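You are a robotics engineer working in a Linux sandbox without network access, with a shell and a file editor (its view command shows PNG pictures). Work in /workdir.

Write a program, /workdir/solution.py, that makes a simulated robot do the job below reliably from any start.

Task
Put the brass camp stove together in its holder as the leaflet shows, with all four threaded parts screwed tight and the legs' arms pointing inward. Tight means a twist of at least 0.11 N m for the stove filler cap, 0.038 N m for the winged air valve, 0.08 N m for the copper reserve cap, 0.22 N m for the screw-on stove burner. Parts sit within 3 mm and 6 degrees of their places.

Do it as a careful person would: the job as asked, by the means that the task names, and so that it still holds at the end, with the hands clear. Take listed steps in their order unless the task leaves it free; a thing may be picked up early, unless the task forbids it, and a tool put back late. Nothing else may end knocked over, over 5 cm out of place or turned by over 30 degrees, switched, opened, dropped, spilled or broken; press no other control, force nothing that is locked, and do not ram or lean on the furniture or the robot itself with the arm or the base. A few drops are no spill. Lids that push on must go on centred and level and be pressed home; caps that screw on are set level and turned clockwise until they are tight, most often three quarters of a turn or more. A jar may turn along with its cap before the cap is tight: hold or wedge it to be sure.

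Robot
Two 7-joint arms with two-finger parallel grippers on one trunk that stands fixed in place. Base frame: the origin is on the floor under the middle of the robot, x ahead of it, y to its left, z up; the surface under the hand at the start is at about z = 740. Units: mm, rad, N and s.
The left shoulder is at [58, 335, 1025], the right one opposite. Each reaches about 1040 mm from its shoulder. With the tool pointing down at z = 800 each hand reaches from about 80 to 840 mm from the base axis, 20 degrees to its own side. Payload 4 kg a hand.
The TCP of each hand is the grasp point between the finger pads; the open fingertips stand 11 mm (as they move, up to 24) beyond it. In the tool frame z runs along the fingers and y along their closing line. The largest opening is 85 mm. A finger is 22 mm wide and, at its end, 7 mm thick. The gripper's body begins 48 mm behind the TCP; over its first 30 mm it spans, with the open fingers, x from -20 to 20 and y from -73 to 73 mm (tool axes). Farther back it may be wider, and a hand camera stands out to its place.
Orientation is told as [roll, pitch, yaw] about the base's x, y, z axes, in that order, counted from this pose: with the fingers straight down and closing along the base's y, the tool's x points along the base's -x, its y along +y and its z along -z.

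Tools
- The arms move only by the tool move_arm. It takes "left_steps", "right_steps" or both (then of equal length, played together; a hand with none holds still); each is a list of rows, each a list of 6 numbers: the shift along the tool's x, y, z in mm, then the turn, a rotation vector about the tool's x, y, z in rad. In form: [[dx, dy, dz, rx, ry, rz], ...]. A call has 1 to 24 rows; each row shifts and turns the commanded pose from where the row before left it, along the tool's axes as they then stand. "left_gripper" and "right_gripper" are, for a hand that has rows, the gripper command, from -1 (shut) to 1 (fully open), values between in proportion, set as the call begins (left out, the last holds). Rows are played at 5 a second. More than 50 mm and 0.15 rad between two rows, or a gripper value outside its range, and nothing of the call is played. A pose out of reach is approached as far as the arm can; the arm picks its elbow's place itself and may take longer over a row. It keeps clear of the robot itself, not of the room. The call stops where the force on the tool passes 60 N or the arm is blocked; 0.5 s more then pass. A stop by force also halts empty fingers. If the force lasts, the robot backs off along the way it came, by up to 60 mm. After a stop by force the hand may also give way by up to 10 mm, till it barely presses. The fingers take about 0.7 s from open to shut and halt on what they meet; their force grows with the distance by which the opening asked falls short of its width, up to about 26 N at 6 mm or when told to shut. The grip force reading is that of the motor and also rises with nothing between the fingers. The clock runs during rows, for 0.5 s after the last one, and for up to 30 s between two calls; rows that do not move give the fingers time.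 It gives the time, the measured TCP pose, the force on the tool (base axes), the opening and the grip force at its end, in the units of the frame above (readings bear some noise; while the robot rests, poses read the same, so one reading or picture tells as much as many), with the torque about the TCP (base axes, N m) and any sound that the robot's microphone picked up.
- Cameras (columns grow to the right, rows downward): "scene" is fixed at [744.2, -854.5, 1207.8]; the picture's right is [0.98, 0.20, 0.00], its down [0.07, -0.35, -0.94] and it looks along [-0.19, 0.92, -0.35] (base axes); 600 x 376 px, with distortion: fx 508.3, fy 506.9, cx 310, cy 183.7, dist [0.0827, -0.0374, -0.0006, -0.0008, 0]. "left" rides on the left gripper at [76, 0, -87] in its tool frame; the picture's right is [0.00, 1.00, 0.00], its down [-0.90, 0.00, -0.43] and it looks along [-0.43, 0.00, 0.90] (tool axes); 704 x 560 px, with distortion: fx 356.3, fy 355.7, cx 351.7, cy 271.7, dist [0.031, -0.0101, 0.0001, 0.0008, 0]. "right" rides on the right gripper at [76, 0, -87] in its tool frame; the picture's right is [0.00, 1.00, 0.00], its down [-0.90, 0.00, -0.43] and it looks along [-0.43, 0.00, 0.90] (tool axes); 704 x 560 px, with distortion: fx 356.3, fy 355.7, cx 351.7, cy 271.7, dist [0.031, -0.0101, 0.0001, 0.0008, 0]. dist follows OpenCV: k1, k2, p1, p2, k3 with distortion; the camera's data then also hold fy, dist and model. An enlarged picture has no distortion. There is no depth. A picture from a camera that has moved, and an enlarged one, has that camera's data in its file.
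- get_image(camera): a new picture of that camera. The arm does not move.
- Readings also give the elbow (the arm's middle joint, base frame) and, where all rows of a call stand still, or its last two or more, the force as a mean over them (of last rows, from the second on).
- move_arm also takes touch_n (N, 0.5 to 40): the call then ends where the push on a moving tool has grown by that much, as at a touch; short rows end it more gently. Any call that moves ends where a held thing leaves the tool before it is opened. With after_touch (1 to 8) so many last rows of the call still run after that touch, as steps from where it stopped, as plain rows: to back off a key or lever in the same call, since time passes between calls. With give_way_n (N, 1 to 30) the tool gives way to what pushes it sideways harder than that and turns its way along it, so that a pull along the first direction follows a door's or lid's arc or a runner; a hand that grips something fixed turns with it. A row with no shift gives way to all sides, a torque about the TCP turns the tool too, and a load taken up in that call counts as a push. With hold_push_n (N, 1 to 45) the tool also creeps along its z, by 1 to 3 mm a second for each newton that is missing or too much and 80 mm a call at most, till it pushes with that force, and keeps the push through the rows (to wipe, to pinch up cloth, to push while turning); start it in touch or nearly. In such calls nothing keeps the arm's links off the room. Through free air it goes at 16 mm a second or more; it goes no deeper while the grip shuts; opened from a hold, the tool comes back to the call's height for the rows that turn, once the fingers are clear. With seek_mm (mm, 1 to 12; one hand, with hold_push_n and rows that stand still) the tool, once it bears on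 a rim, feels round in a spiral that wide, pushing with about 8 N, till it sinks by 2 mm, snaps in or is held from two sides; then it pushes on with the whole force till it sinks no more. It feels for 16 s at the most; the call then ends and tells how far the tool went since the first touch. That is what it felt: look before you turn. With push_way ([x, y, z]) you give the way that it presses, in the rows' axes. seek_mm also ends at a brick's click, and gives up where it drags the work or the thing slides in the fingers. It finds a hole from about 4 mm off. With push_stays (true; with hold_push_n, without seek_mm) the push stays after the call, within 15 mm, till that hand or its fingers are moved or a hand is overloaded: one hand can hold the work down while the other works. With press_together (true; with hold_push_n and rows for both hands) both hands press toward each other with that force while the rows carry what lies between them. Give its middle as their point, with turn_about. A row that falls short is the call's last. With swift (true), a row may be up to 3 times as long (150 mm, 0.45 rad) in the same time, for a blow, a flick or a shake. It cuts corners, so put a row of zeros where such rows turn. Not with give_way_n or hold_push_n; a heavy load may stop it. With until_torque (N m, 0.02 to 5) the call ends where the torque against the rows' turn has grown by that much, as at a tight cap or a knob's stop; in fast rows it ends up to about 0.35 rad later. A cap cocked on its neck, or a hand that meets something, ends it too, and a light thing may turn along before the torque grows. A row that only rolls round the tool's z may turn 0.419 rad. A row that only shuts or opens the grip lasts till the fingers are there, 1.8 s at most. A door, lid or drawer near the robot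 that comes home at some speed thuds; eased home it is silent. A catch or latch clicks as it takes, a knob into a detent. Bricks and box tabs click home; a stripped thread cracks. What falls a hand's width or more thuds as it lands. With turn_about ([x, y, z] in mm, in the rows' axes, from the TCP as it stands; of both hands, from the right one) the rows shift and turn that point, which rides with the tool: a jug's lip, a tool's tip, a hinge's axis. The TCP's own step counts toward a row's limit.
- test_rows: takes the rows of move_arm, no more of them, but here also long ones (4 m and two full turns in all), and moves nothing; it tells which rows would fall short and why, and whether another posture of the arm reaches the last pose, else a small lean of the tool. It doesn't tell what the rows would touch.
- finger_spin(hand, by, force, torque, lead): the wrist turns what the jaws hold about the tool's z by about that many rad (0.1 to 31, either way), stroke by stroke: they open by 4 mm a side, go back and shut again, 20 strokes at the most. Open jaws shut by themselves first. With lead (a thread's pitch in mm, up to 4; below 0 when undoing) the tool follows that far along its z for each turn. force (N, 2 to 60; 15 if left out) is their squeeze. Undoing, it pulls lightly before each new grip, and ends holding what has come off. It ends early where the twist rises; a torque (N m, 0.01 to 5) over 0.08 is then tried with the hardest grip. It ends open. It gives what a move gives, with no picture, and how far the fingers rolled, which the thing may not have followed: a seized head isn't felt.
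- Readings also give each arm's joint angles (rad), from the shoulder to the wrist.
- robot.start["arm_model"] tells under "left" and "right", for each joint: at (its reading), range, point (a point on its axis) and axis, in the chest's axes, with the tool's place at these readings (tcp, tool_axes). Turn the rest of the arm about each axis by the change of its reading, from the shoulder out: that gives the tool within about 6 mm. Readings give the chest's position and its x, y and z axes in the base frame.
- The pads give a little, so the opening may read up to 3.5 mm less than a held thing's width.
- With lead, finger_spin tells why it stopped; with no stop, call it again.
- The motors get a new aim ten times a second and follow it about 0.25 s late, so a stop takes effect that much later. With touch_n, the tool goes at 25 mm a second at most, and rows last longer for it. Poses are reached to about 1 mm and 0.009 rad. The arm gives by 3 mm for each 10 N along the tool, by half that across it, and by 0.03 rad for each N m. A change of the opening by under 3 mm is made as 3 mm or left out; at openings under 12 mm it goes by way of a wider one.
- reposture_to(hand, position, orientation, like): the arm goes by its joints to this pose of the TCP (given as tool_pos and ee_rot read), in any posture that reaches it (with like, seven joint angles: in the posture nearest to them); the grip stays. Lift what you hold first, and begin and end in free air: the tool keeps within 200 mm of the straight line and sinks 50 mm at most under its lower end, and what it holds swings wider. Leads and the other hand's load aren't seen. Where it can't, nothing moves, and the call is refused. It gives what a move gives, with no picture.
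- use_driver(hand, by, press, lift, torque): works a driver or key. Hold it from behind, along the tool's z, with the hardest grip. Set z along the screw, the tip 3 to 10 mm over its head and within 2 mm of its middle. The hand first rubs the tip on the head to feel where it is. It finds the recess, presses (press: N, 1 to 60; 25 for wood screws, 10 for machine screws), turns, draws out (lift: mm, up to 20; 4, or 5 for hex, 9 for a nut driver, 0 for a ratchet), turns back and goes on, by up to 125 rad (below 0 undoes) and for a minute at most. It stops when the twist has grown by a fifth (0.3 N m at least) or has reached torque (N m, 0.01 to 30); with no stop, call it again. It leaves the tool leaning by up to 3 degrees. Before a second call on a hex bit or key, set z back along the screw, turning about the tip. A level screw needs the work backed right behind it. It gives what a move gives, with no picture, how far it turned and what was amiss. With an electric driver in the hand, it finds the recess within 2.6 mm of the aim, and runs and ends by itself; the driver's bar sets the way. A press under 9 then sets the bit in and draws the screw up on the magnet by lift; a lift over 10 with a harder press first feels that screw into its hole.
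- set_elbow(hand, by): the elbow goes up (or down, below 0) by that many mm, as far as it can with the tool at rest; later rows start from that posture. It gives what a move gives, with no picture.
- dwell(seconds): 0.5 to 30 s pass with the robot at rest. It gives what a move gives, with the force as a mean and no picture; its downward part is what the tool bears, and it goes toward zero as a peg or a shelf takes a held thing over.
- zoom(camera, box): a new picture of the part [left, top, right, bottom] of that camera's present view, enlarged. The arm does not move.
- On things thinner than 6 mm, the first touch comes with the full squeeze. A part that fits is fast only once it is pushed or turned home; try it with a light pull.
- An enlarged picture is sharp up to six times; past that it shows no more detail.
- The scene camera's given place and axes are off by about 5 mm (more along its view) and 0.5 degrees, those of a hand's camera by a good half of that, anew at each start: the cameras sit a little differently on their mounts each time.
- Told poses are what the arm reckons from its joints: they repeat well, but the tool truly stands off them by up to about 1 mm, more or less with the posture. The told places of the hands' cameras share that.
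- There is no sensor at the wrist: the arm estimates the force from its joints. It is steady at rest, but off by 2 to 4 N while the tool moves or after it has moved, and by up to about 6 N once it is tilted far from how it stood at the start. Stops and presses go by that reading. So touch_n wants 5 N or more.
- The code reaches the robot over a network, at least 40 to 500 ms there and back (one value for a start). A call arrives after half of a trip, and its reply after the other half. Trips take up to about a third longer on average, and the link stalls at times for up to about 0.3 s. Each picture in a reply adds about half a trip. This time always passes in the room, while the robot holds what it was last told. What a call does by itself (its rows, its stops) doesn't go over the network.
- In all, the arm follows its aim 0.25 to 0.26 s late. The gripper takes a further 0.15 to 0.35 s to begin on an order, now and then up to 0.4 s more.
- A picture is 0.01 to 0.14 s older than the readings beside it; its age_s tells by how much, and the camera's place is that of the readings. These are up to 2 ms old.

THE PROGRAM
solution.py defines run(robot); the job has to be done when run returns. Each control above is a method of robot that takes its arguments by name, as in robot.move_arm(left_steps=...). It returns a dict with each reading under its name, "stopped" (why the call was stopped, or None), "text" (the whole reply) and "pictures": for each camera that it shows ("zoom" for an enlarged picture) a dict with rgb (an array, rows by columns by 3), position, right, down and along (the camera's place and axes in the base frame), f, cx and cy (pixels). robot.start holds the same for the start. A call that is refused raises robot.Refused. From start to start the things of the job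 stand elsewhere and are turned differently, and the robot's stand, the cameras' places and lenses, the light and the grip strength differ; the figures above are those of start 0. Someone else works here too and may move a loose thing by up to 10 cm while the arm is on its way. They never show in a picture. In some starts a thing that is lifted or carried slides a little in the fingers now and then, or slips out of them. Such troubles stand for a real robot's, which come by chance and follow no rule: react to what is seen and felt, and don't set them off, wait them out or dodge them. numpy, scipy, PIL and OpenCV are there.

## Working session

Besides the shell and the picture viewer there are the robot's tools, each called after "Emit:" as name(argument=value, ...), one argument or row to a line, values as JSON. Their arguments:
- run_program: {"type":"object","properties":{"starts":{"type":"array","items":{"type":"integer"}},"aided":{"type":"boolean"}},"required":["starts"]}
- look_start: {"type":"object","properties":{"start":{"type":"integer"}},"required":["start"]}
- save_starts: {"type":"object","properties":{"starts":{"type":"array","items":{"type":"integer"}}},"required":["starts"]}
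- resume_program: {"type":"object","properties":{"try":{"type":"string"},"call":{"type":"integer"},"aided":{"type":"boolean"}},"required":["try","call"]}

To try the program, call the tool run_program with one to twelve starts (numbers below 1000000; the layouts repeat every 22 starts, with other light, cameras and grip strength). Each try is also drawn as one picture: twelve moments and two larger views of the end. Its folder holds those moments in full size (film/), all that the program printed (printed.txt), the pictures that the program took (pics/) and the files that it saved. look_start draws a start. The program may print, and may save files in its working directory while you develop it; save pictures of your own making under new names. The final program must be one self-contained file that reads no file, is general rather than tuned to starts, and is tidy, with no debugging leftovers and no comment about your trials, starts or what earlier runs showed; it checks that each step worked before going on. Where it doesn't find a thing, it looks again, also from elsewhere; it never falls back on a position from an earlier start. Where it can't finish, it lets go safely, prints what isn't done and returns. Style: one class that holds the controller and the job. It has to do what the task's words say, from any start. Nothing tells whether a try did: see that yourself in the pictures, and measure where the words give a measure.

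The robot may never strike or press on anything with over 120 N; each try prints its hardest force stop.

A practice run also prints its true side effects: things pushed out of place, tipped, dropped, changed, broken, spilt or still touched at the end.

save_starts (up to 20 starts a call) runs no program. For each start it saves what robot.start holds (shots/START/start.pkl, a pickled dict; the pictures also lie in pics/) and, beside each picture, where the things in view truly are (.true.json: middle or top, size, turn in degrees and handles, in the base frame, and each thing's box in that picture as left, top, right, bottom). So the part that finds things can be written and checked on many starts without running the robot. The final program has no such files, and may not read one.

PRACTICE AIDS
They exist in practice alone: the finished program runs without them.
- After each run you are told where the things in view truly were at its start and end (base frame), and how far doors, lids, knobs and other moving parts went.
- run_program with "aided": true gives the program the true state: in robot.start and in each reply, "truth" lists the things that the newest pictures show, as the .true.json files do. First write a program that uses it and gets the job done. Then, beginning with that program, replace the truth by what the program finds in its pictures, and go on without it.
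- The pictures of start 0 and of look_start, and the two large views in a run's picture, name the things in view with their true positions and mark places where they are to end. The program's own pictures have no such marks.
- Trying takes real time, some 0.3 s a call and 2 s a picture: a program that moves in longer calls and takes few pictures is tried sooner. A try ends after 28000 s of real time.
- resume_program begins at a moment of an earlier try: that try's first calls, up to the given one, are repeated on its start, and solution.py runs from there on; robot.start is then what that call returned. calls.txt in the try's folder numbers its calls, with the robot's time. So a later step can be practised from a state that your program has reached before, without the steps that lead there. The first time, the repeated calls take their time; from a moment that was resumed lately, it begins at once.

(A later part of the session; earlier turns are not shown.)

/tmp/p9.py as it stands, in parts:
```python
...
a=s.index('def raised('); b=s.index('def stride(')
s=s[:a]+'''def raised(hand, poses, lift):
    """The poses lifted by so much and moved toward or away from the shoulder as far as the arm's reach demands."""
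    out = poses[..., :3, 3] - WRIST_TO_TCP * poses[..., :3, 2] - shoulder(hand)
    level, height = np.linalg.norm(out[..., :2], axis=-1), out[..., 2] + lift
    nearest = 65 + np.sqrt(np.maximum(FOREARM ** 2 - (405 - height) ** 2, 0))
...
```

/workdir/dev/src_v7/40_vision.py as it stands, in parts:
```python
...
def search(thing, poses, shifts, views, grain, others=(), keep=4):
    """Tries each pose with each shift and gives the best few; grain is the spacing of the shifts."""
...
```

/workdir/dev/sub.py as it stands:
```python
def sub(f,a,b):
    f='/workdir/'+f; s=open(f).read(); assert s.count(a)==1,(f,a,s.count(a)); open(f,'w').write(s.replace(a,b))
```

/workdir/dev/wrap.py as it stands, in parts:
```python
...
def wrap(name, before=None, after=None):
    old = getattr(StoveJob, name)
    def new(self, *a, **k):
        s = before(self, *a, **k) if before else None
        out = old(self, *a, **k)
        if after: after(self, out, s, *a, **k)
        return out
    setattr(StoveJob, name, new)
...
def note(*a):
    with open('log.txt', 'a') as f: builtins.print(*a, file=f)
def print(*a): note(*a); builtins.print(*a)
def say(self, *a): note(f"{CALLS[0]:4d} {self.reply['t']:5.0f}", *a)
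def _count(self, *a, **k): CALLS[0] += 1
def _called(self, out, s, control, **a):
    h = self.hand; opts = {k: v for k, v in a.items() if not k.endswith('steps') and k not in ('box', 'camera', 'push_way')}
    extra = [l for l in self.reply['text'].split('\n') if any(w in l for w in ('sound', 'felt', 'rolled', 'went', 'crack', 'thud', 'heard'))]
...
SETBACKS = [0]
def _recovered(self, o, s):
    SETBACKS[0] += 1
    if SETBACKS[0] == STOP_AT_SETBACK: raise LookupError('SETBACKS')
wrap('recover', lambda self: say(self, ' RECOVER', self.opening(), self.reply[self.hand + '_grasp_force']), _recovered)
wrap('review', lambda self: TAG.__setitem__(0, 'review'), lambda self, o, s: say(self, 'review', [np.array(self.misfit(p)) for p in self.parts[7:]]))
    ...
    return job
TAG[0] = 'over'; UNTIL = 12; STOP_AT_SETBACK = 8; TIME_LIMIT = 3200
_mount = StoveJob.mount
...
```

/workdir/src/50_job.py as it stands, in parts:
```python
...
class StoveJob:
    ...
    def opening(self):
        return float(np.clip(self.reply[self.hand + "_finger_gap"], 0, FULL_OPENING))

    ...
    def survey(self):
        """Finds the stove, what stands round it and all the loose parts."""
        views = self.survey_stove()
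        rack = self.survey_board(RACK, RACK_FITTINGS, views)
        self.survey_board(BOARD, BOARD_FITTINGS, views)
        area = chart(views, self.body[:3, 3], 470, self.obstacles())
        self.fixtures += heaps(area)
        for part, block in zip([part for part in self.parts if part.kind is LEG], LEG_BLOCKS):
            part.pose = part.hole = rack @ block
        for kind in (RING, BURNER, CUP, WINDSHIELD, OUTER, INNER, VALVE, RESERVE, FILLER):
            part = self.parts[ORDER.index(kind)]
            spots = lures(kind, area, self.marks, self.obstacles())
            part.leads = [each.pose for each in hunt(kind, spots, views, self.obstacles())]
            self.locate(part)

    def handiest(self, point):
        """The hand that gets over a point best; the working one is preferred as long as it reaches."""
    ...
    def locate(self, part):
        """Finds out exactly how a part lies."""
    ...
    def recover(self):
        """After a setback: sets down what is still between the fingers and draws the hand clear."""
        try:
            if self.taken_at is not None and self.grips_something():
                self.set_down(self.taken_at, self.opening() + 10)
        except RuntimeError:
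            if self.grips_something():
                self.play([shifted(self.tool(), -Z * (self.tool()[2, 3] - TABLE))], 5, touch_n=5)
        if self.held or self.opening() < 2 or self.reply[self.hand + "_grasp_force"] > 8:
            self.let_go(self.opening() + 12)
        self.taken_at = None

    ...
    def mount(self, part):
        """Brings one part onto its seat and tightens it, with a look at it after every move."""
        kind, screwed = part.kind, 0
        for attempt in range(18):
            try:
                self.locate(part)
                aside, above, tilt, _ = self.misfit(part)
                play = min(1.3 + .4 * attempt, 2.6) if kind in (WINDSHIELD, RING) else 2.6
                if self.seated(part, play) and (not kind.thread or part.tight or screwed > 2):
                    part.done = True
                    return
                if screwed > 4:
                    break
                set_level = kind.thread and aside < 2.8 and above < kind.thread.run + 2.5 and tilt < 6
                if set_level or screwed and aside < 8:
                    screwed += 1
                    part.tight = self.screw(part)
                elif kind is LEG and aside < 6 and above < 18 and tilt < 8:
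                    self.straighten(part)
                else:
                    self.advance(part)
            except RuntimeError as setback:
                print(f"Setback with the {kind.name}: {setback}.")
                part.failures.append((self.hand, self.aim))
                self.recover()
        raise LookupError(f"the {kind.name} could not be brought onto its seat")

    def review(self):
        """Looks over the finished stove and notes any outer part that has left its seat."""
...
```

```bash
cd /workdir; python3 - <<'E'
exec(open('dev/sub.py').read())
sub('src/50_job.py','''            try:
                self.locate(part)
                aside''','''            try:
                self.recover()
                self.locate(part)
                aside''')
sub('src/50_job.py','''                part.failures.append((self.hand, self.aim))
                self.recover()
''','''                part.failures.append((self.hand, self.aim))
''')
sub('src/50_job.py','''"""After a setback: sets down what is still between the fingers and draws the hand clear."""''','''"""Sets down what a setback has left between the fingers and draws a shut hand clear."""''')
sub('dev/wrap.py','''def print(*a): note(*a); builtins.print(*a)
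''','''def print(*a):
    note(*a); builtins.print(*a)
    if str(a[0]).startswith('Setback'): SETBACKS[0] += 1; PENDING.append(1)
PENDING = []
''')
sub('dev/wrap.py','''    SETBACKS[0] += 1
    if SETBACKS[0] == STOP_AT_SETBACK: raise LookupError('SETBACKS')
wrap('recover', lambda self: say(self, ' RECOVER', self.opening(), self.reply[self.hand + '_grasp_force']), _recovered)''','''    if PENDING and SETBACKS[0] == STOP_AT_SETBACK: PENDING.clear(); raise LookupError('SETBACKS')
    PENDING.clear()
wrap('recover', lambda self: (PENDING or self.opening() < 2 or self.reply[self.hand + '_grasp_force'] > 8) and say(self, ' RECOVER', self.opening(), self.reply[self.hand + '_grasp_force']), _recovered)''')
sub('dev/wrap.py','STOP_AT_SETBACK = 8','STOP_AT_SETBACK = 14')
E
./build.sh dev/wrap.py; for f in runs/0[2-4]*/printed.txt; do n=$(grep -c slipped $f); [ $n -gt 0 ] && echo "$(dirname $f | cut -d/ -f2):$(grep slipped $f | sed 's/Setback with the //; s/:.*//' | tr '\n' ',')"; done | tr '\n' ' '; echo; echo slides; grep -H " held \[" runs/0[2-4]*/log.txt | python3 -c "
import sys,re
for l in sys.stdin:
    v=[float(x) for x in re.search(r'held \[([^\]]*)\]',l).group(1).split()]
    if max(map(abs,v))>5: print(l.split('/')[1],v,end='; ')
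"; echo; ls -d runs/0[2-4]* | cut -d/ -f2 | sed 's/.*start//' | sort -n | uniq -c | awk '{printf "%s:%s ",$2,$1}'
```

```text
024_start12:burner, 024_start2:reserve cap, 025_start25:burner,burner, 025_start26:air valve, 031_start50:pot ring, 032_start19:leg, 033_start19:leg,leg,leg, 034_start19:leg,leg,leg, 035_start20:burner, 036_start0:spirit cup, 036_start10:reserve cap, 036_start12:filler cap,spirit cup,outer flame cap,outer flame cap, 036_start14:filler cap,filler cap, 036_start2:filler cap, 036_start3:filler cap,spirit cup, 036_start5:spirit cup,outer flame cap,windshield, 036_start6:reserve cap, 036_start8:reserve cap, 036_start9:air valve,inner flame cap, 037_start0:spirit cup,outer flame cap,windshield, 037_start1:filler cap,spirit cup,outer flame cap, 037_start10:spirit cup,outer flame cap,windshield, 037_start11:reserve cap,air valve,burner,inner flame cap, 037_start13:spirit cup,outer flame cap,outer flame cap, 037_start14:reserve cap,inner flame cap,windshield, 037_start15:filler cap,reserve cap,spirit cup, 037_start17:filler cap,air valve, 037_start4:reserve cap,outer flame cap,windshield, 037_start6:filler cap,inner flame cap,windshield, 037_start7:filler cap, 037_start8:reserve cap,spirit cup,outer flame cap, 038_start11:spirit cup, 039_start110:burner,burner,windshield, 039_start113:reserve cap, 039_start117:burner, 039_start120:burner, 039_start124:leg, 041_start11:air valve,air valve, 041_start15:leg, 042_start199:spirit cup, 
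slides
024_start7 [-6.4, -0.4, 9.0]; 025_start11 [-8.2, -0.0, 0.7]; 025_start19 [-33.1, 0.1, -8.3]; 025_start19 [-22.0, -0.5, 14.0]; 034_start19 [-2.2, -0.1, 6.0]; 036_start12 [1.3, 0.1, 9.0]; 037_start11 [-7.0, -0.1, -1.4]; 038_start19 [-9.7, 0.5, 10.8]; 038_start2 [6.9, -0.0, 0.3]; 040_start116 [12.7, -0.1, 11.9]; 040_start116 [-5.5, -0.0, 8.8]; 041_start11 [-5.1, -0.1, 3.6]; 041_start11 [-6.9, -0.2, 6.1]; 041_start15 [12.0, -0.3, 12.1]; 041_start19 [-10.5, 0.4, 11.5]; 041_start20 [-7.3, -0.1, 8.1]; 
0:3 1:4 2:3 3:2 4:4 5:2 6:3 7:5 8:3 9:4 10:3 11:5 12:2 13:3 14:5 15:3 16:2 17:4 18:2 19:9 20:2 21:2 25:1 26:1 28:1 35:3 36:1 44:1 45:1 46:1 47:1 48:1 49:1 50:1 52:1 53:1 54:1 56:1 57:1 60:1 61:1 62:1 63:1 67:1 70:1 73:1 75:1 77:1 81:1 110:1 112:1 113:1 115:1 116:3 117:1 118:1 120:1 121:1 122:1 123:1 124:3 198:1 199:3 200:1 201:1 202:1 203:1 204:1 205:1 206:1 207:1 208:1 209:1 
```

Emit:
run_program(
  starts=[110,113,117,120,199,25,26,50,19,12,15,2],
  aided=true,
)

```text
start 110: the program ran to its end; ended at 2024 s after 981 calls; force stops 0; side effects: none; picture: runs/045_start110/film.png
truly, at the start (base frame, mm): spirit cup middle [523.0, -96.0, 746.0], turned -8.0 degrees; inner flame cap middle [821.0, 16.0, 750.0], turned -40.0 degrees; black outer flame cap middle [906.0, -68.0, 755.0], turned -75.0 degrees; stove windshield middle [414.0, 151.0, 787.0], turned -41.0 degrees; stove leg middle [364.0, 110.0, 820.0], turned -131.0 degrees; stove leg middle [402.0, 77.0, 820.0], turned -131.0 degrees; stove leg middle [439.0, 44.0, 820.0], turned -131.0 degrees; iron pot ring middle [526.0, 218.0, 768.0], turned -41.0 degrees; stove filler cap middle [513.0, -177.0, 751.0], turned -140.0 degrees; winged air valve middle [703.0, 121.0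, 746.0], turned -3.0 degrees; copper reserve cap middle [831.0, -43.0, 761.0], turned 127.0 degrees; screw-on stove burner middle [587.0, -255.0, 758.0], turned -78.0 degrees; brass stove body middle [610.0, 22.0, 796.0], turned -45.0 degrees; stove burner board middle [731.0, -118.0, 751.0], turned -45.0 degrees; stove frame board middle [467.0, 150.0, 756.0], turned -41.0 degrees
truly, at the end (base frame, mm): spirit cup middle [600.0, 21.0, 833.0], turned 36.0 degrees; inner flame cap middle [601.0, 21.0, 879.0], turned -112.0 degrees; black outer flame cap middle [601.0, 21.0, 882.0], turned 44.0 degrees; stove windshield middle [602.0, 22.0, 850.0], turned -72.0 degrees; stove leg middle [641.0, 60.0, 851.0], turned 44.0 degrees; stove leg middle [547.0, 36.0, 851.0], turned 164.0 degrees; stove leg middle [615.0, -33.0, 851.0], turned -76.0 degrees; iron pot ring middle [602.0, 21.0, 914.0], turned 14.0 degrees; stove filler cap middle [569.0, -10.0, 828.0], turned -113.0 degrees; winged air valve middle [569.0, -10.0, 842.0], turned -151.0 degrees; copper reserve cap middle [590.0, 65.0, 824.0], turned 129.0 degrees; screw-on stove burner middle [601.0, 21.0, 857.0], turned -137.0 degrees
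The stove is put together.
calls 981 real 2676 sim 2024.3

start 113: the program ran to its end; ended at 1825 s after 990 calls; force stops 0; side effects: none; picture: runs/045_start113/film.png
truly, at the start (base frame, mm): spirit cup middle [641.0, 184.0, 746.0], turned -138.0 degrees; inner flame cap middle [613.0, -257.0, 749.0], turned -97.0 degrees; black outer flame cap middle [670.0, 119.0, 752.0], turned -27.0 degrees; stove windshield middle [455.0, -71.0, 775.0], turned 34.0 degrees; stove leg middle [286.0, 120.0, 820.0], turned -133.0 degrees; stove leg middle [322.0, 86.0, 820.0], turned -133.0 degrees; stove leg middle [359.0, 52.0, 820.0], turned -133.0 degrees; iron pot ring middle [451.0, 224.0, 768.0], turned -43.0 degrees; stove filler cap middle [454.0, 17.0, 751.0], turned -139.0 degrees; winged air valve middle [579.0, -105.0, 758.0], turned -39.0 degrees; copper reserve cap middle [396.0, -35.0, 749.0], turned 1.0 degrees; screw-on stove burner middle [709.0, 32.0, 768.0], turned -173.0 degrees; stove frame board middle [389.0, 158.0, 756.0], turned -43.0 degrees; brass stove body middle [575.0, 57.0, 796.0], turned -45.0 degrees; stove leaflet middle [783.0, 274.0, 873.0], turned -39.0 degrees; stove burner board middle [679.0, -99.0, 751.0], turned -45.0 degrees
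truly, at the end (base frame, mm): spirit cup middle [566.0, 56.0, 833.0], turned -109.0 degrees; black outer flame cap middle [566.0, 57.0, 882.0], turned 68.0 degrees; stove windshield middle [566.0, 58.0, 850.0], turned 54.0 degrees; stove leg middle [606.0, 95.0, 851.0], turned 44.0 degrees; stove leg middle [512.0, 71.0, 851.0], turned 164.0 degrees; stove leg middle [580.0, 3.0, 851.0], turned -76.0 degrees; iron pot ring middle [567.0, 57.0, 914.0], turned 15.0 degrees; stove filler cap middle [534.0, 25.0, 828.0], turned -100.0 degrees; winged air valve middle [534.0, 25.0, 842.0], turned 165.0 degrees; copper reserve cap middle [554.0, 100.0, 824.0], turned 54.0 degrees; screw-on stove burner middle [566.0, 56.0, 857.0], turned 167.0 degrees; light switch rocker middle [802.0, 660.0, 1193.0], turned to 7.0 degrees (shut -7.0, open 7.0)
truly, parts that move: light switch rocker turns from -7 (shut) to 7 (open) degrees: 7 at the start, 7 to 7 on the way, 7 at the end
Setback with the outer flame cap: it slipped in the fingers.
The stove is put together.
calls 990 real 2682 sim 1824.7

start 117: the program ran to its end; ended at 2020 s after 966 calls; force stops 0; side effects: none; picture: runs/045_start117/film.png
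truly, at the start (base frame, mm): spirit cup middle [586.0, -17.0, 746.0], turned 163.0 degrees; inner flame cap middle [705.0, -168.0, 761.0], turned 90.0 degrees; black outer flame cap middle [979.0, -23.0, 752.0], turned -133.0 degrees; stove windshield middle [529.0, 168.0, 787.0], turned 54.0 degrees; stove leg middle [467.0, 127.0, 820.0], turned -132.0 degrees; stove leg middle [504.0, 93.0, 820.0], turned -132.0 degrees; stove leg middle [541.0, 60.0, 820.0], turned -132.0 degrees; iron pot ring middle [631.0, 232.0, 768.0], turned -42.0 degrees; stove filler cap middle [861.0, 103.0, 751.0], turned 158.0 degrees; winged air valve middle [698.0, -267.0, 746.0], turned -168.0 degrees; copper reserve cap middle [959.0, -143.0, 749.0], turned 11.0 degrees; screw-on stove burner middle [627.0, -130.0, 757.0], turned 56.0 degrees; brass stove body middle [716.0, 57.0, 796.0], turned -45.0 degrees; stove frame board middle [571.0, 166.0, 756.0], turned -42.0 degrees; stove burner board middle [826.0, -147.0, 751.0], turned -44.0 degrees
truly, at the end (base frame, mm): spirit cup middle [707.0, 56.0, 833.0], turned 162.0 degrees; inner flame cap middle [707.0, 56.0, 879.0], turned 44.0 degrees; black outer flame cap middle [707.0, 58.0, 882.0], turned -159.0 degrees; stove windshield middle [708.0, 56.0, 850.0], turned 119.0 degrees; stove leg middle [747.0, 96.0, 851.0], turned 44.0 degrees; stove leg middle [653.0, 71.0, 851.0], turned 164.0 degrees; stove leg middle [721.0, 3.0, 851.0], turned -76.0 degrees; iron pot ring middle [707.0, 57.0, 914.0], turned -166.0 degrees; stove filler cap middle [675.0, 25.0, 828.0], turned 157.0 degrees; winged air valve middle [675.0, 25.0, 842.0], turned 134.0 degrees; screw-on stove burner middle [707.0, 57.0, 857.0], turned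 -42.0 degrees
The stove is put together.
calls 966 real 2616 sim 2020.1

start 120: the program ran to its end; ended at 1654 s after 917 calls; force stops 0; side effects: none; picture: runs/045_start120/film.png
truly, at the start (base frame, mm): spirit cup middle [418.0, 14.0, 746.0], turned -132.0 degrees; inner flame cap middle [742.0, -165.0, 749.0], turned -37.0 degrees; black outer flame cap middle [746.0, 78.0, 752.0], turned -117.0 degrees; stove windshield middle [375.0, 152.0, 787.0], turned 33.0 degrees; stove leg middle [292.0, 133.0, 820.0], turned -135.0 degrees; stove leg middle [327.0, 97.0, 820.0], turned -135.0 degrees; stove leg middle [362.0, 62.0, 820.0], turned -135.0 degrees; iron pot ring middle [461.0, 230.0, 768.0], turned -45.0 degrees; stove filler cap middle [426.0, -74.0, 751.0], turned 126.0 degrees; winged air valve middle [491.0, -79.0, 746.0], turned -107.0 degrees; copper reserve cap middle [633.0, -142.0, 761.0], turned -35.0 degrees; screw-on stove burner middle [502.0, -138.0, 757.0], turned 96.0 degrees; brass stove body middle [575.0, 57.0, 796.0], turned -45.0 degrees; stove frame board middle [397.0, 166.0, 756.0], turned -45.0 degrees; stove leaflet middle [777.0, 296.0, 873.0], turned -41.0 degrees; stove burner board middle [679.0, -99.0, 751.0], turned -45.0 degrees
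truly, at the end (base frame, mm): spirit cup middle [565.0, 55.0, 833.0], turned -151.0 degrees; inner flame cap middle [565.0, 56.0, 879.0], turned 84.0 degrees; black outer flame cap middle [566.0, 56.0, 882.0], turned -131.0 degrees; stove windshield middle [566.0, 56.0, 850.0], turned -12.0 degrees; stove leg middle [605.0, 96.0, 851.0], turned 46.0 degrees; stove leg middle [512.0, 71.0, 851.0], turned 165.0 degrees; stove leg middle [580.0, 2.0, 851.0], turned -75.0 degrees; iron pot ring middle [566.0, 55.0, 914.0], turned -45.0 degrees; stove filler cap middle [534.0, 24.0, 828.0], turned 132.0 degrees; winged air valve middle [534.0, 24.0, 842.0], turned -166.0 degrees; copper reserve cap middle [554.0, 100.0, 824.0], turned -81.0 degrees; screw-on stove burner middle [565.0, 56.0, 857.0], turned 3.0 degrees
Setback with the reserve cap: it is no longer where it was.
The stove is put together.
calls 917 real 2393 sim 1653.8

start 199: the program ran to its end; ended at 2006 s after 1028 calls; force stops 0; side effects: none; picture: runs/045_start199/film.png
truly, at the start (base frame, mm): spirit cup middle [422.0, -60.0, 746.0], turned -157.0 degrees; inner flame cap middle [646.0, -144.0, 761.0], turned 150.0 degrees; black outer flame cap middle [582.0, -272.0, 755.0], turned 135.0 degrees; stove windshield middle [374.0, 190.0, 787.0], turned -48.0 degrees; stove leg middle [321.0, 154.0, 820.0], turned -138.0 degrees; stove leg middle [355.0, 118.0, 820.0], turned -138.0 degrees; stove leg middle [388.0, 81.0, 820.0], turned -138.0 degrees; iron pot ring middle [493.0, 245.0, 768.0], turned -48.0 degrees; stove filler cap middle [494.0, -11.0, 751.0], turned -109.0 degrees; winged air valve middle [767.0, 53.0, 746.0], turned -84.0 degrees;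 copper reserve cap middle [739.0, 4.0, 751.0], turned -32.0 degrees; screw-on stove burner middle [444.0, -126.0, 757.0], turned 154.0 degrees; stove frame board middle [427.0, 184.0, 756.0], turned -48.0 degrees; brass stove body middle [575.0, 57.0, 796.0], turned -45.0 degrees; stove burner board middle [691.0, -148.0, 751.0], turned -34.0 degrees; stove leaflet middle [762.0, 316.0, 873.0], turned -32.0 degrees
truly, at the end (base frame, mm): spirit cup middle [566.0, 57.0, 833.0], turned -142.0 degrees; inner flame cap middle [566.0, 57.0, 879.0], turned 94.0 degrees; black outer flame cap middle [566.0, 56.0, 882.0], turned -20.0 degrees; stove windshield middle [565.0, 57.0, 850.0], turned -69.0 degrees; stove leg middle [605.0, 96.0, 851.0], turned 44.0 degrees; stove leg middle [512.0, 71.0, 851.0], turned 164.0 degrees; stove leg middle [579.0, 2.0, 851.0], turned -75.0 degrees; iron pot ring middle [565.0, 56.0, 914.0], turned 14.0 degrees; stove filler cap middle [534.0, 25.0, 828.0], turned -24.0 degrees; winged air valve middle [534.0, 25.0, 842.0], turned -151.0 degrees; copper reserve cap middle [554.0, 100.0, 824.0], turned -128.0 degrees; screw-on stove burner middle [566.0, 57.0, 857.0], turned 102.0 degrees; light switch rocker middle [802.0, 660.0, 1193.0], turned to 7.0 degrees (shut -7.0, open 7.0); stove frame board middle [427.0, 184.0, 756.0], turned -48.0 degrees
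truly, parts that move: light switch rocker turns from -7 (shut) to 7 (open) degrees: 7 at the start, 7 to 7 on the way, 7 at the end; door lever turns from 0 (shut) to 40 (open) degrees: -0 at the start, -0 to -0 on the way, -0 at the end
Setback with the reserve cap: it slipped in the fingers.
The stove is put together.
calls 1028 real 2789 sim 2006.4

start 25: the program ran to its end; ended at 1887 s after 1072 calls; force stops 0; side effects: none; picture: runs/045_start25/film.png
truly, at the start (base frame, mm): spirit cup middle [641.0, 184.0, 746.0], turned -138.0 degrees; inner flame cap middle [613.0, -257.0, 749.0], turned -97.0 degrees; black outer flame cap middle [670.0, 119.0, 752.0], turned -27.0 degrees; stove windshield middle [455.0, -71.0, 775.0], turned 34.0 degrees; stove leg middle [286.0, 120.0, 820.0], turned -133.0 degrees; stove leg middle [322.0, 86.0, 820.0], turned -133.0 degrees; stove leg middle [359.0, 52.0, 820.0], turned -133.0 degrees; iron pot ring middle [451.0, 224.0, 768.0], turned -43.0 degrees; stove filler cap middle [454.0, 17.0, 751.0], turned -139.0 degrees; winged air valve middle [579.0, -105.0, 758.0], turned -39.0 degrees; copper reserve cap middle [396.0, -35.0, 749.0], turned 1.0 degrees; screw-on stove burner middle [709.0, 32.0, 768.0], turned -173.0 degrees; stove frame board middle [389.0, 158.0, 756.0], turned -43.0 degrees; brass stove body middle [575.0, 57.0, 796.0], turned -45.0 degrees; stove burner board middle [679.0, -99.0, 751.0], turned -45.0 degrees; stove leaflet middle [783.0, 274.0, 873.0], turned -39.0 degrees
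truly, at the end (base frame, mm): spirit cup middle [566.0, 56.0, 833.0], turned -108.0 degrees; inner flame cap middle [566.0, 57.0, 879.0], turned -98.0 degrees; black outer flame cap middle [566.0, 56.0, 882.0], turned -172.0 degrees; stove windshield middle [567.0, 56.0, 850.0], turned 30.0 degrees; stove leg middle [606.0, 95.0, 851.0], turned 44.0 degrees; stove leg middle [512.0, 71.0, 851.0], turned 164.0 degrees; stove leg middle [580.0, 3.0, 851.0], turned -76.0 degrees; iron pot ring middle [567.0, 57.0, 914.0], turned 14.0 degrees; stove filler cap middle [534.0, 25.0, 828.0], turned -88.0 degrees; winged air valve middle [534.0, 25.0, 842.0], turned 164.0 degrees; copper reserve cap middle [555.0, 100.0, 824.0], turned 81.0 degrees; screw-on stove burner middle [566.0, 57.0, 857.0], turned 172.0 degrees; light switch rocker middle [802.0, 660.0, 1193.0], turned to 7.0 degrees (shut -7.0, open 7.0)
truly, parts that move: light switch rocker turns from -7 (shut) to 7 (open) degrees: 7 at the start, 7 to 7 on the way, 7 at the end; door lever turns from 0 (shut) to 40 (open) degrees: -0 at the start, -0 to -0 on the way, -0 at the end
Setback with the outer flame cap: it slipped in the fingers.
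The stove is put together.
calls 1072 real 2736 sim 1887.2

start 26: the program ran to its end; ended at 1659 s after 974 calls; force stops 0; side effects: none; picture: runs/045_start26/film.png
truly, at the start (base frame, mm): spirit cup middle [485.0, 147.0, 758.0], turned 116.0 degrees; inner flame cap middle [805.0, 61.0, 749.0], turned -164.0 degrees; black outer flame cap middle [751.0, 105.0, 752.0], turned 57.0 degrees; stove windshield middle [530.0, -126.0, 775.0], turned -38.0 degrees; stove leg middle [416.0, 116.0, 820.0], turned -137.0 degrees; stove leg middle [450.0, 80.0, 820.0], turned -137.0 degrees; stove leg middle [484.0, 43.0, 820.0], turned -137.0 degrees; iron pot ring middle [589.0, 207.0, 768.0], turned -47.0 degrees; stove filler cap middle [686.0, -269.0, 751.0], turned -49.0 degrees; winged air valve middle [596.0, -74.0, 746.0], turned 159.0 degrees; copper reserve cap middle [803.0, -17.0, 761.0], turned 8.0 degrees; screw-on stove burner middle [911.0, -171.0, 757.0], turned 46.0 degrees; stove frame board middle [523.0, 146.0, 756.0], turned -47.0 degrees; brass stove body middle [681.0, 22.0, 796.0], turned -45.0 degrees; stove burner board middle [785.0, -134.0, 751.0], turned -45.0 degrees; stove leaflet middle [873.0, 274.0, 873.0], turned -46.0 degrees
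truly, at the end (base frame, mm): spirit cup middle [671.0, 21.0, 833.0], turned 9.0 degrees; inner flame cap middle [672.0, 22.0, 879.0], turned -178.0 degrees; black outer flame cap middle [672.0, 21.0, 882.0], turned -34.0 degrees; stove windshield middle [671.0, 21.0, 850.0], turned -9.0 degrees; stove leg middle [711.0, 61.0, 851.0], turned 45.0 degrees; stove leg middle [618.0, 36.0, 851.0], turned 164.0 degrees; stove leg middle [685.0, -33.0, 851.0], turned -75.0 degrees; iron pot ring middle [671.0, 22.0, 914.0], turned -165.0 degrees; stove filler cap middle [639.0, -10.0, 828.0], turned -86.0 degrees; winged air valve middle [639.0, -10.0, 842.0], turned -165.0 degrees; screw-on stove burner middle [671.0, 22.0, 857.0], turned 21.0 degrees
Setback with the filler cap: it is no longer where it was.
Setback with the burner: it slipped in the fingers.
The stove is put together.
calls 974 real 2414 sim 1659.1

start 50: the program ran to its end; ended at 1926 s after 999 calls; force stops 0; side effects: none; picture: runs/045_start50/film.png
truly, at the start (base frame, mm): spirit cup middle [430.0, 1.0, 746.0], turned -60.0 degrees; inner flame cap middle [824.0, -114.0, 749.0], turned 0.0 degrees; black outer flame cap middle [778.0, -143.0, 764.0], turned 8.0 degrees; stove windshield middle [386.0, 209.0, 787.0], turned -44.0 degrees; stove leg middle [335.0, 170.0, 820.0], turned -134.0 degrees; stove leg middle [371.0, 136.0, 820.0], turned -134.0 degrees; stove leg middle [407.0, 101.0, 820.0], turned -134.0 degrees; iron pot ring middle [501.0, 271.0, 768.0], turned -44.0 degrees; stove filler cap middle [701.0, 151.0, 751.0], turned 125.0 degrees; winged air valve middle [561.0, -45.0, 746.0], turned 101.0 degrees; copper reserve cap middle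 [727.0, 29.0, 761.0], turned -30.0 degrees; screw-on stove burner middle [530.0, 30.0, 764.0], turned -153.0 degrees; stove frame board middle [439.0, 206.0, 756.0], turned -44.0 degrees; brass stove body middle [610.0, 93.0, 796.0], turned -45.0 degrees; stove burner board middle [737.0, -87.0, 751.0], turned -33.0 degrees
truly, at the end (base frame, mm): spirit cup middle [600.0, 93.0, 833.0], turned -47.0 degrees; inner flame cap middle [600.0, 92.0, 879.0], turned 15.0 degrees; black outer flame cap middle [600.0, 92.0, 882.0], turned 38.0 degrees; stove windshield middle [601.0, 92.0, 850.0], turned -20.0 degrees; stove leg middle [640.0, 132.0, 851.0], turned 44.0 degrees; stove leg middle [547.0, 107.0, 851.0], turned 165.0 degrees; stove leg middle [615.0, 38.0, 851.0], turned -75.0 degrees; iron pot ring middle [602.0, 92.0, 914.0], turned -45.0 degrees; stove filler cap middle [569.0, 61.0, 828.0], turned 25.0 degrees; winged air valve middle [569.0, 61.0, 842.0], turned 134.0 degrees; copper reserve cap middle [589.0, 136.0, 824.0], turned -85.0 degrees; screw-on stove burner middle [601.0, 92.0, 857.0], turned -177.0 degrees; stove frame board middle [439.0, 206.0, 756.0], turned -44.0 degrees
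Setback with the air valve: the fingers did not close on it as they should.
The stove is put together.
calls 999 real 2673 sim 1925.8

start 19: the program ran to its end; ended at 2023 s after 990 calls; force stops 0; side effects: none; picture: runs/045_start19/film.png
truly, at the start (base frame, mm): spirit cup middle [410.0, 160.0, 758.0], turned 57.0 degrees; inner flame cap middle [845.0, -94.0, 749.0], turned 81.0 degrees; black outer flame cap middle [588.0, -233.0, 752.0], turned -50.0 degrees; stove windshield middle [435.0, -30.0, 775.0], turned 47.0 degrees; stove leg middle [331.0, 150.0, 820.0], turned -133.0 degrees; stove leg middle [367.0, 116.0, 820.0], turned -133.0 degrees; stove leg middle [404.0, 82.0, 820.0], turned -133.0 degrees; iron pot ring middle [496.0, 253.0, 768.0], turned -43.0 degrees; stove filler cap middle [489.0, -151.0, 751.0], turned -176.0 degrees; winged air valve middle [553.0, -206.0, 746.0], turned -43.0 degrees; copper reserve cap middle [761.0, 28.0, 761.0], turned 40.0 degrees; screw-on stove burner middle [630.0, -106.0, 769.0], turned 100.0 degrees; brass stove body middle [575.0, 57.0, 796.0], turned -45.0 degrees; stove frame board middle [434.0, 187.0, 756.0], turned -43.0 degrees; stove leaflet middle [754.0, 318.0, 873.0], turned -42.0 degrees; stove burner board middle [681.0, -79.0, 751.0], turned -43.0 degrees
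truly, at the end (base frame, mm): spirit cup middle [565.0, 57.0, 833.0], turned -3.0 degrees; black outer flame cap middle [566.0, 56.0, 882.0], turned 10.0 degrees; stove windshield middle [566.0, 58.0, 850.0], turned 32.0 degrees; stove leg middle [606.0, 97.0, 851.0], turned 45.0 degrees; stove leg middle [513.0, 71.0, 851.0], turned 165.0 degrees; stove leg middle [581.0, 3.0, 851.0], turned -75.0 degrees; iron pot ring middle [567.0, 56.0, 914.0], turned -45.0 degrees; stove filler cap middle [534.0, 25.0, 828.0], turned 172.0 degrees; winged air valve middle [534.0, 25.0, 842.0], turned -150.0 degrees; copper reserve cap middle [555.0, 100.0, 824.0], turned -41.0 degrees; screw-on stove burner middle [566.0, 57.0, 857.0], turned -32.0 degrees; light switch rocker middle [802.0, 660.0, 1193.0], turned to 7.0 degrees (shut -7.0, open 7.0); stove frame board middle [435.0, 187.0, 756.0], turned -43.0 degrees; stove leaflet middle [754.0, 318.0, 873.0], turned -42.0 degrees
truly, parts that move: light switch rocker turns from -7 (shut) to 7 (open) degrees: 7 at the start, 7 to 7 on the way, 7 at the end; door lever turns from 0 (shut) to 40 (open) degrees: -0 at the start, -0 to -0 on the way, -0 at the end
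The stove is put together.
calls 990 real 2757 sim 2023.2

start 12: the program ran to its end; ended at 1793 s after 948 calls; force stops 0; side effects: none; picture: runs/045_start12/film.png
truly, at the start (base frame, mm): spirit cup middle [456.0, -78.0, 746.0], turned -53.0 degrees; inner flame cap middle [686.0, -264.0, 749.0], turned -59.0 degrees; black outer flame cap middle [714.0, 83.0, 752.0], turned -78.0 degrees; stove windshield middle [383.0, 134.0, 787.0], turned -47.0 degrees; stove leg middle [330.0, 98.0, 820.0], turned -137.0 degrees; stove leg middle [364.0, 61.0, 820.0], turned -137.0 degrees; stove leg middle [399.0, 25.0, 820.0], turned -137.0 degrees; iron pot ring middle [502.0, 190.0, 768.0], turned -47.0 degrees; stove filler cap middle [791.0, -244.0, 751.0], turned 170.0 degrees; winged air valve middle [530.0, -153.0, 746.0], turned 144.0 degrees; copper reserve cap middle [901.0, -73.0, 749.0], turned 6.0 degrees; screw-on stove burner middle [546.0, -126.0, 757.0], turned -117.0 degrees; stove frame board middle [436.0, 129.0, 756.0], turned -47.0 degrees; brass stove body middle [610.0, 22.0, 796.0], turned -45.0 degrees; stove burner board middle [744.0, -117.0, 751.0], turned -40.0 degrees
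truly, at the end (base frame, mm): spirit cup middle [602.0, 21.0, 833.0], turned -130.0 degrees; inner flame cap middle [601.0, 22.0, 879.0], turned 15.0 degrees; black outer flame cap middle [602.0, 21.0, 882.0], turned -107.0 degrees; stove windshield middle [602.0, 21.0, 850.0], turned -158.0 degrees; stove leg middle [641.0, 61.0, 851.0], turned 44.0 degrees; stove leg middle [547.0, 36.0, 851.0], turned 164.0 degrees; stove leg middle [615.0, -33.0, 851.0], turned -75.0 degrees; iron pot ring middle [602.0, 20.0, 914.0], turned -45.0 degrees; stove filler cap middle [569.0, -10.0, 828.0], turned 166.0 degrees; winged air valve middle [569.0, -10.0, 842.0], turned -165.0 degrees; copper reserve cap middle [590.0, 65.0, 824.0], turned -17.0 degrees; screw-on stove burner middle [601.0, 21.0, 857.0], turned -98.0 degrees; door lever middle [644.0, 872.0, 1021.0], turned to -0.0 degrees (shut 0.0, open 40.0)
truly, parts that move: door lever turns from 0 (shut) to 40 (open) degrees: -0 at the start, -0 to -0 on the way, -0 at the end
Setback with the outer flame cap: it is no longer where it was.
The stove is put together.
calls 948 real 2504 sim 1792.8

start 15: the program ran to its end; ended at 1554 s after 948 calls; force stops 0; side effects: none; picture: runs/045_start15/film.png
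truly, at the start (base frame, mm): spirit cup middle [514.0, -67.0, 746.0], turned 133.0 degrees; inner flame cap middle [643.0, -211.0, 749.0], turned -171.0 degrees; black outer flame cap middle [809.0, -144.0, 764.0], turned 53.0 degrees; stove windshield middle [393.0, 5.0, 782.0], turned -61.0 degrees; stove leg middle [382.0, 132.0, 820.0], turned -132.0 degrees; stove leg middle [419.0, 99.0, 820.0], turned -132.0 degrees; stove leg middle [456.0, 65.0, 820.0], turned -132.0 degrees; iron pot ring middle [545.0, 239.0, 768.0], turned -42.0 degrees; stove filler cap middle [855.0, -25.0, 763.0], turned -153.0 degrees; winged air valve middle [698.0, 173.0, 746.0], turned -130.0 degrees; copper reserve cap middle [798.0, 35.0, 761.0], turned 104.0 degrees; screw-on stove burner middle [750.0, -243.0, 757.0], turned -165.0 degrees; stove frame board middle [485.0, 172.0, 756.0], turned -42.0 degrees; brass stove body middle [645.0, 57.0, 796.0], turned -45.0 degrees; stove leaflet middle [895.0, 258.0, 873.0], turned -46.0 degrees
truly, at the end (base frame, mm): spirit cup middle [636.0, 56.0, 833.0], turned 165.0 degrees; black outer flame cap middle [637.0, 57.0, 882.0], turned 72.0 degrees; stove windshield middle [637.0, 55.0, 850.0], turned -38.0 degrees; stove leg middle [676.0, 95.0, 851.0], turned 44.0 degrees; stove leg middle [583.0, 72.0, 851.0], turned 164.0 degrees; stove leg middle [651.0, 3.0, 851.0], turned -76.0 degrees; iron pot ring middle [637.0, 56.0, 914.0], turned -46.0 degrees; stove filler cap middle [604.0, 25.0, 828.0], turned 174.0 degrees; winged air valve middle [604.0, 25.0, 842.0], turned 149.0 degrees; screw-on stove burner middle [636.0, 57.0, 857.0], turned 173.0 degrees
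Setback with the air valve: the fingers did not close on it as they should.
The stove is put together.
calls 948 real 2304 sim 1554.1

start 2: the program ran to its end; ended at 1436 s after 876 calls; force stops 0; side effects: none; picture: runs/045_start2/film.png
truly, at the start (base frame, mm): spirit cup middle [670.0, 67.0, 746.0], turned 70.0 degrees; inner flame cap middle [800.0, -44.0, 749.0], turned -35.0 degrees; black outer flame cap middle [551.0, -196.0, 752.0], turned 153.0 degrees; stove windshield middle [430.0, -125.0, 775.0], turned 170.0 degrees; stove leg middle [333.0, 8.0, 820.0], turned -133.0 degrees; stove leg middle [369.0, -26.0, 820.0], turned -133.0 degrees; stove leg middle [406.0, -60.0, 820.0], turned -133.0 degrees; iron pot ring middle [497.0, 112.0, 768.0], turned -43.0 degrees; stove filler cap middle [486.0, -186.0, 751.0], turned 28.0 degrees; winged air valve middle [777.0, -360.0, 746.0], turned 18.0 degrees; copper reserve cap middle [631.0, -349.0, 749.0], turned 126.0 degrees; screw-on stove burner middle [789.0, -244.0, 766.0], turned -32.0 degrees; stove frame board middle [436.0, 46.0, 756.0], turned -43.0 degrees; brass stove body middle [610.0, -49.0, 796.0], turned -45.0 degrees; stove leaflet middle [787.0, 187.0, 873.0], turned -40.0 degrees
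truly, at the end (base frame, mm): spirit cup middle [602.0, -49.0, 833.0], turned 114.0 degrees; inner flame cap middle [601.0, -49.0, 879.0], turned 39.0 degrees; black outer flame cap middle [602.0, -49.0, 882.0], turned 123.0 degrees; stove windshield middle [601.0, -50.0, 850.0], turned 125.0 degrees; stove leg middle [641.0, -10.0, 851.0], turned 44.0 degrees; stove leg middle [547.0, -35.0, 851.0], turned 164.0 degrees; stove leg middle [615.0, -104.0, 851.0], turned -76.0 degrees; iron pot ring middle [602.0, -50.0, 914.0], turned -165.0 degrees; stove filler cap middle [569.0, -81.0, 828.0], turned 40.0 degrees; winged air valve middle [569.0, -81.0, 842.0], turned -166.0 degrees; copper reserve cap middle [590.0, -6.0, 824.0], turned 26.0 degrees; screw-on stove burner middle [601.0, -49.0, 857.0], turned -101.0 degrees; door lever middle [644.0, 801.0, 1021.0], turned to -0.0 degrees (shut 0.0, open 40.0); light switch rocker middle [837.0, 554.0, 1193.0], turned to 7.0 degrees (shut -7.0, open 7.0)
truly, parts that move: light switch rocker turns from -7 (shut) to 7 (open) degrees: 7 at the start, 7 to 7 on the way, 7 at the end; door lever turns from 0 (shut) to 40 (open) degrees: -0 at the start, -0 to -0 on the way, -0 at the end
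The stove is put together.
calls 876 real 2264 sim 1435.8
```

```bash
cd /workdir; cat > /tmp/near.py <<'E'
import sys,re,glob,collections
for f in sorted(glob.glob(f'/workdir/runs/{sys.argv[1]}_*/log.txt')):
    L=open(f).read().split('\n'); name=f.split('/')[3]; out=[]; part=None; plans=collections.Counter(); scr=collections.Counter()
    for l in L:
        m=re.search(r'== (.*) real',l)
        if m: part=m.group(1)
        if ' plan ' in l: plans[part]+=1
        if 'tight?' in l: scr[part]+=1
        m=re.search(r'held \[([^\]]*)\]',l)
        if m and max(abs(float(x)) for x in m.group(1).split())>4: out.append(f'{l.split()[0]} {part} slid {m.group(1)}')
        if any(k in l for k in ('seek_=','STRAIGHTEN','tight? False','NO ROUTE','no plan','RECOVER','Setback','crack','thud')): out.append(l.split()[0]+' '+str(part)+': '+' '.join(l.split()[2:])[:70])
    print(name,{k:v for k,v in plans.items() if v>(3 if k=='leg' else 2)},{k:v for k,v in scr.items() if v>1},'weak',sum('WEAK' in l for l in L))
    for o in out: print('    ',o)
E
python3 /tmp/near.py 045; python3 /tmp/near.py 041 | grep -v "^     Setback"
```

```text
045_start110 {'air valve': 3, 'outer flame cap': 3} {} weak 0
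045_start113 {'outer flame cap': 3} {} weak 1
     142 filler cap: hold_=8 seek_=3 [531.2 24.8 844.5] F [ 2. 1.3 -0.4] Mz 0.12 gap 25.2 r
     Setback outer flame cap: the outer flame cap: it slipped in the fingers.
     693 outer flame cap: RECOVER 0.0 17.8
     841 leg slid -10.6  -1.   26.8
     847 leg: hold_=8 seek_=3 [621. 106.8 957. ] F [-1.2 -1.6 6.8] Mz -0.11 gap 6.8 
     852 leg slid  4.9 -3.6 -2.2
     863 leg: hold_=8 seek_=4 [617.9 113.2 934.7] F [-1.8 -0.5 -0.2] Mz 0.05 gap 6.5
045_start117 {} {} weak 0
045_start12 {'air valve': 3} {} weak 1
     Setback outer flame cap: the outer flame cap: it is no longer where it was.
     676 outer flame cap: RECOVER 42.0 0.1
     862 leg slid  6.7 -0.   3.3
     868 leg: hold_=8 seek_=3 [620.2 -48.9 909.8] F [ 1.4 -1. 0.9] Mz 0.01 gap 6.4 r
045_start120 {} {} weak 1
     Setback reserve cap: the reserve cap: it is no longer where it was.
     210 reserve cap: RECOVER 35.3 0.0
     502 spirit cup: hold_=8 seek_=3 [565. 55.3 848.4] F [ 7. 2.8 10.1] Mz 0.02 gap 48.1 in
     679 inner flame cap: hold_=8 seek_=3 [565.7 57.2 900.8] F [ 2.6 0.4 10.2] Mz 0.06 gap 20.4 
     823 leg slid -4.1  0.1  4.4
045_start15 {'air valve': 3} {} weak 1
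     Setback air valve: the air valve: the fingers did not close on it as they should.
     357 air valve: RECOVER 16.0 0.1
     534 spirit cup: hold_=8 seek_=3 [636.1 58.5 849.1] F [-2.4 1.1 1.2] Mz -0.05 gap 46.8 
045_start19 {'air valve': 3} {} weak 10
045_start199 {'reserve cap': 3, 'air valve': 3} {} weak 1
     144 filler cap: hold_=8 seek_=3 [533.3 25.2 845.9] F [2.1 0. 0.5] Mz 0.03 gap 25.2 r3 
     Setback reserve cap: the reserve cap: it slipped in the fingers.
     235 reserve cap: RECOVER 0.0 15.9
     450 air valve: hold_=8 seek_=3 [533.8 23.8 862.3] F [ 1.2 -0.9 7.9] Mz 0.14 gap 24.8 
045_start2 {'air valve': 3} {} weak 1
     155 filler cap: hold_=8 seek_=3 [565.9 -84. 844.4] F [0.9 2. 1.5] Mz 0.06 gap 25.2 r3 
045_start25 {} {} weak 1
     Setback outer flame cap: the outer flame cap: it slipped in the fingers.
     818 outer flame cap: RECOVER 0.0 15.8
     886 windshield slid -1.4  0.5 18.9
     999 leg slid  6.  -0.1  4.2
     1005 leg: hold_=8 seek_=3 [583.2 -11. 934.6] F [-0.6 -1.9 7.2] Mz 0.07 gap 6.4 s
045_start26 {'air valve': 3, 'burner': 4} {} weak 1
     Setback filler cap: the filler cap: it is no longer where it was.
     127 filler cap: RECOVER 37.8 0.1
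     Setback burner: the burner: it slipped in the fingers.
     562 burner: RECOVER 26.9 0.0
045_start50 {'air valve': 4} {} weak 3
     165 filler cap: hold_=8 seek_=3 [567.6 58.9 843.7] F [6.2 2.2 8.6] Mz 0.07 gap 25.2 in
     Setback air valve: the air valve: the fingers did not close on it as they should.
     407 air valve: RECOVER 16.1 0.1
041_start11 {'air valve': 5} {} weak 2
     337 air valve: RECOVER 0.0 25.8
     354 air valve: no plan
     354 air valve: RECOVER 11.8 0.1
     373 air valve: RECOVER 0.0 25.7
     399 air valve: no plan
     399 air valve: RECOVER 11.8 0.0
     405 air valve: no plan
     405 air valve: RECOVER 11.8 0.0
     615 spirit cup: RECOVER 59.9 0.0
     979 leg slid -5.1 -0.1  3.6
     1016 leg slid -6.9 -0.2  6.1
     1078 pot ring: RECOVER 18.9 0.1
041_start116 {'air valve': 3} {} weak 1
     216 reserve cap: RECOVER 35.7 0.1
     933 pot ring: RECOVER 40.2 0.1
041_start124 {} {} weak 0
     925 pot ring: RECOVER 40.3 0.1
041_start14 {} {} weak 0
     892 pot ring: RECOVER 40.5 0.1
041_start15 {} {} weak 0
     682 outer flame cap: RECOVER 29.6 32.0
     782 leg slid 12.  -0.3 12.1
     787 leg: RECOVER 0.0 25.8
     863 leg: hold_=8 seek_=3 [654.9 -15.8 907.2] F [1.3 2.8 5.2] Mz 0.04 gap 6.4 in
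     916 pot ring: RECOVER 40.4 0.1
041_start17 {} {} weak 0
     865 pot ring: RECOVER 40.3 0.1
041_start19 {'air valve': 3} {} weak 0
     144 filler cap: hold_=8 seek_=3 [532.5 25.9 844.6] F [1.9 1.9 0.8] Mz 0.22 gap 25.6 r3
     354 air valve slid -10.5   0.4  11.5
     386 air valve: hold_=8 seek_=3 [533.1 25.6 866.8] F [-1.6 -0.1 -0.3] Mz 0.0 gap 24.8 
     906 pot ring: RECOVER 40.0 0.0
041_start20 {} {} weak 1
     145 filler cap: hold_=8 seek_=3 [545.1 41.8 843.2] F [0. 0.2 8. ] Mz -0.15 gap 25.2 si
     225 reserve cap: RECOVER 35.7 0.0
     363 air valve slid -7.3 -0.1  8.1
     394 air valve: hold_=8 seek_=3 [544.6 39.8 865.9] F [0.5 2.6 5.3] Mz -0.04 gap 24.9 i
     504 spirit cup: hold_=8 seek_=3 [592.2 41.9 849.4] F [1.1 0.5 0.2] Mz -0.03 gap 47.1 r
     779 leg slid -4.9 -0.   0.1
     904 pot ring: RECOVER 39.9 0.1
041_start21 {'air valve': 3} {} weak 1
     128 filler cap: RECOVER 37.6 0.0
     908 pot ring: RECOVER 40.0 0.0
041_start4 {'air valve': 3} {} weak 0
     144 filler cap: hold_=8 seek_=3 [638.5 -10. 841.1] F [-0.6 3. 6.1] Mz 0.0 gap 25.5 inc
     744 windshield: hold_=8 seek_=3 [671.2 21.4 863.2] F [1.8 1.1 1. ] Mz 0.1 gap 57.6 r3 
     919 pot ring: RECOVER 40.5 0.1
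041_start7 {} {} weak 0
     144 filler cap: hold_=8 seek_=3 [669.7 25.2 847.1] F [0.1 1.3 0.8] Mz -0.04 gap 25.2 r
     730 outer flame cap: hold_=8 seek_=3 [703.4 56.7 901.4] F [ 7.8 -3.6 7.4] Mz -0.07 gap 29.2
     937 pot ring: RECOVER 40.0 0.0
041_start9 {} {} weak 2
     152 filler cap: hold_=8 seek_=3 [635.1 55.9 843.9] F [ 2.9 -1.3 7.2] Mz 0.12 gap 25.3 
     231 reserve cap: RECOVER 34.1 0.0
     414 air valve: hold_=8 seek_=3 [636.6 56.5 865.7] F [ 4.4 -0.9 10.5] Mz 0.11 gap 24.9
     927 pot ring: RECOVER 40.0 0.0
```

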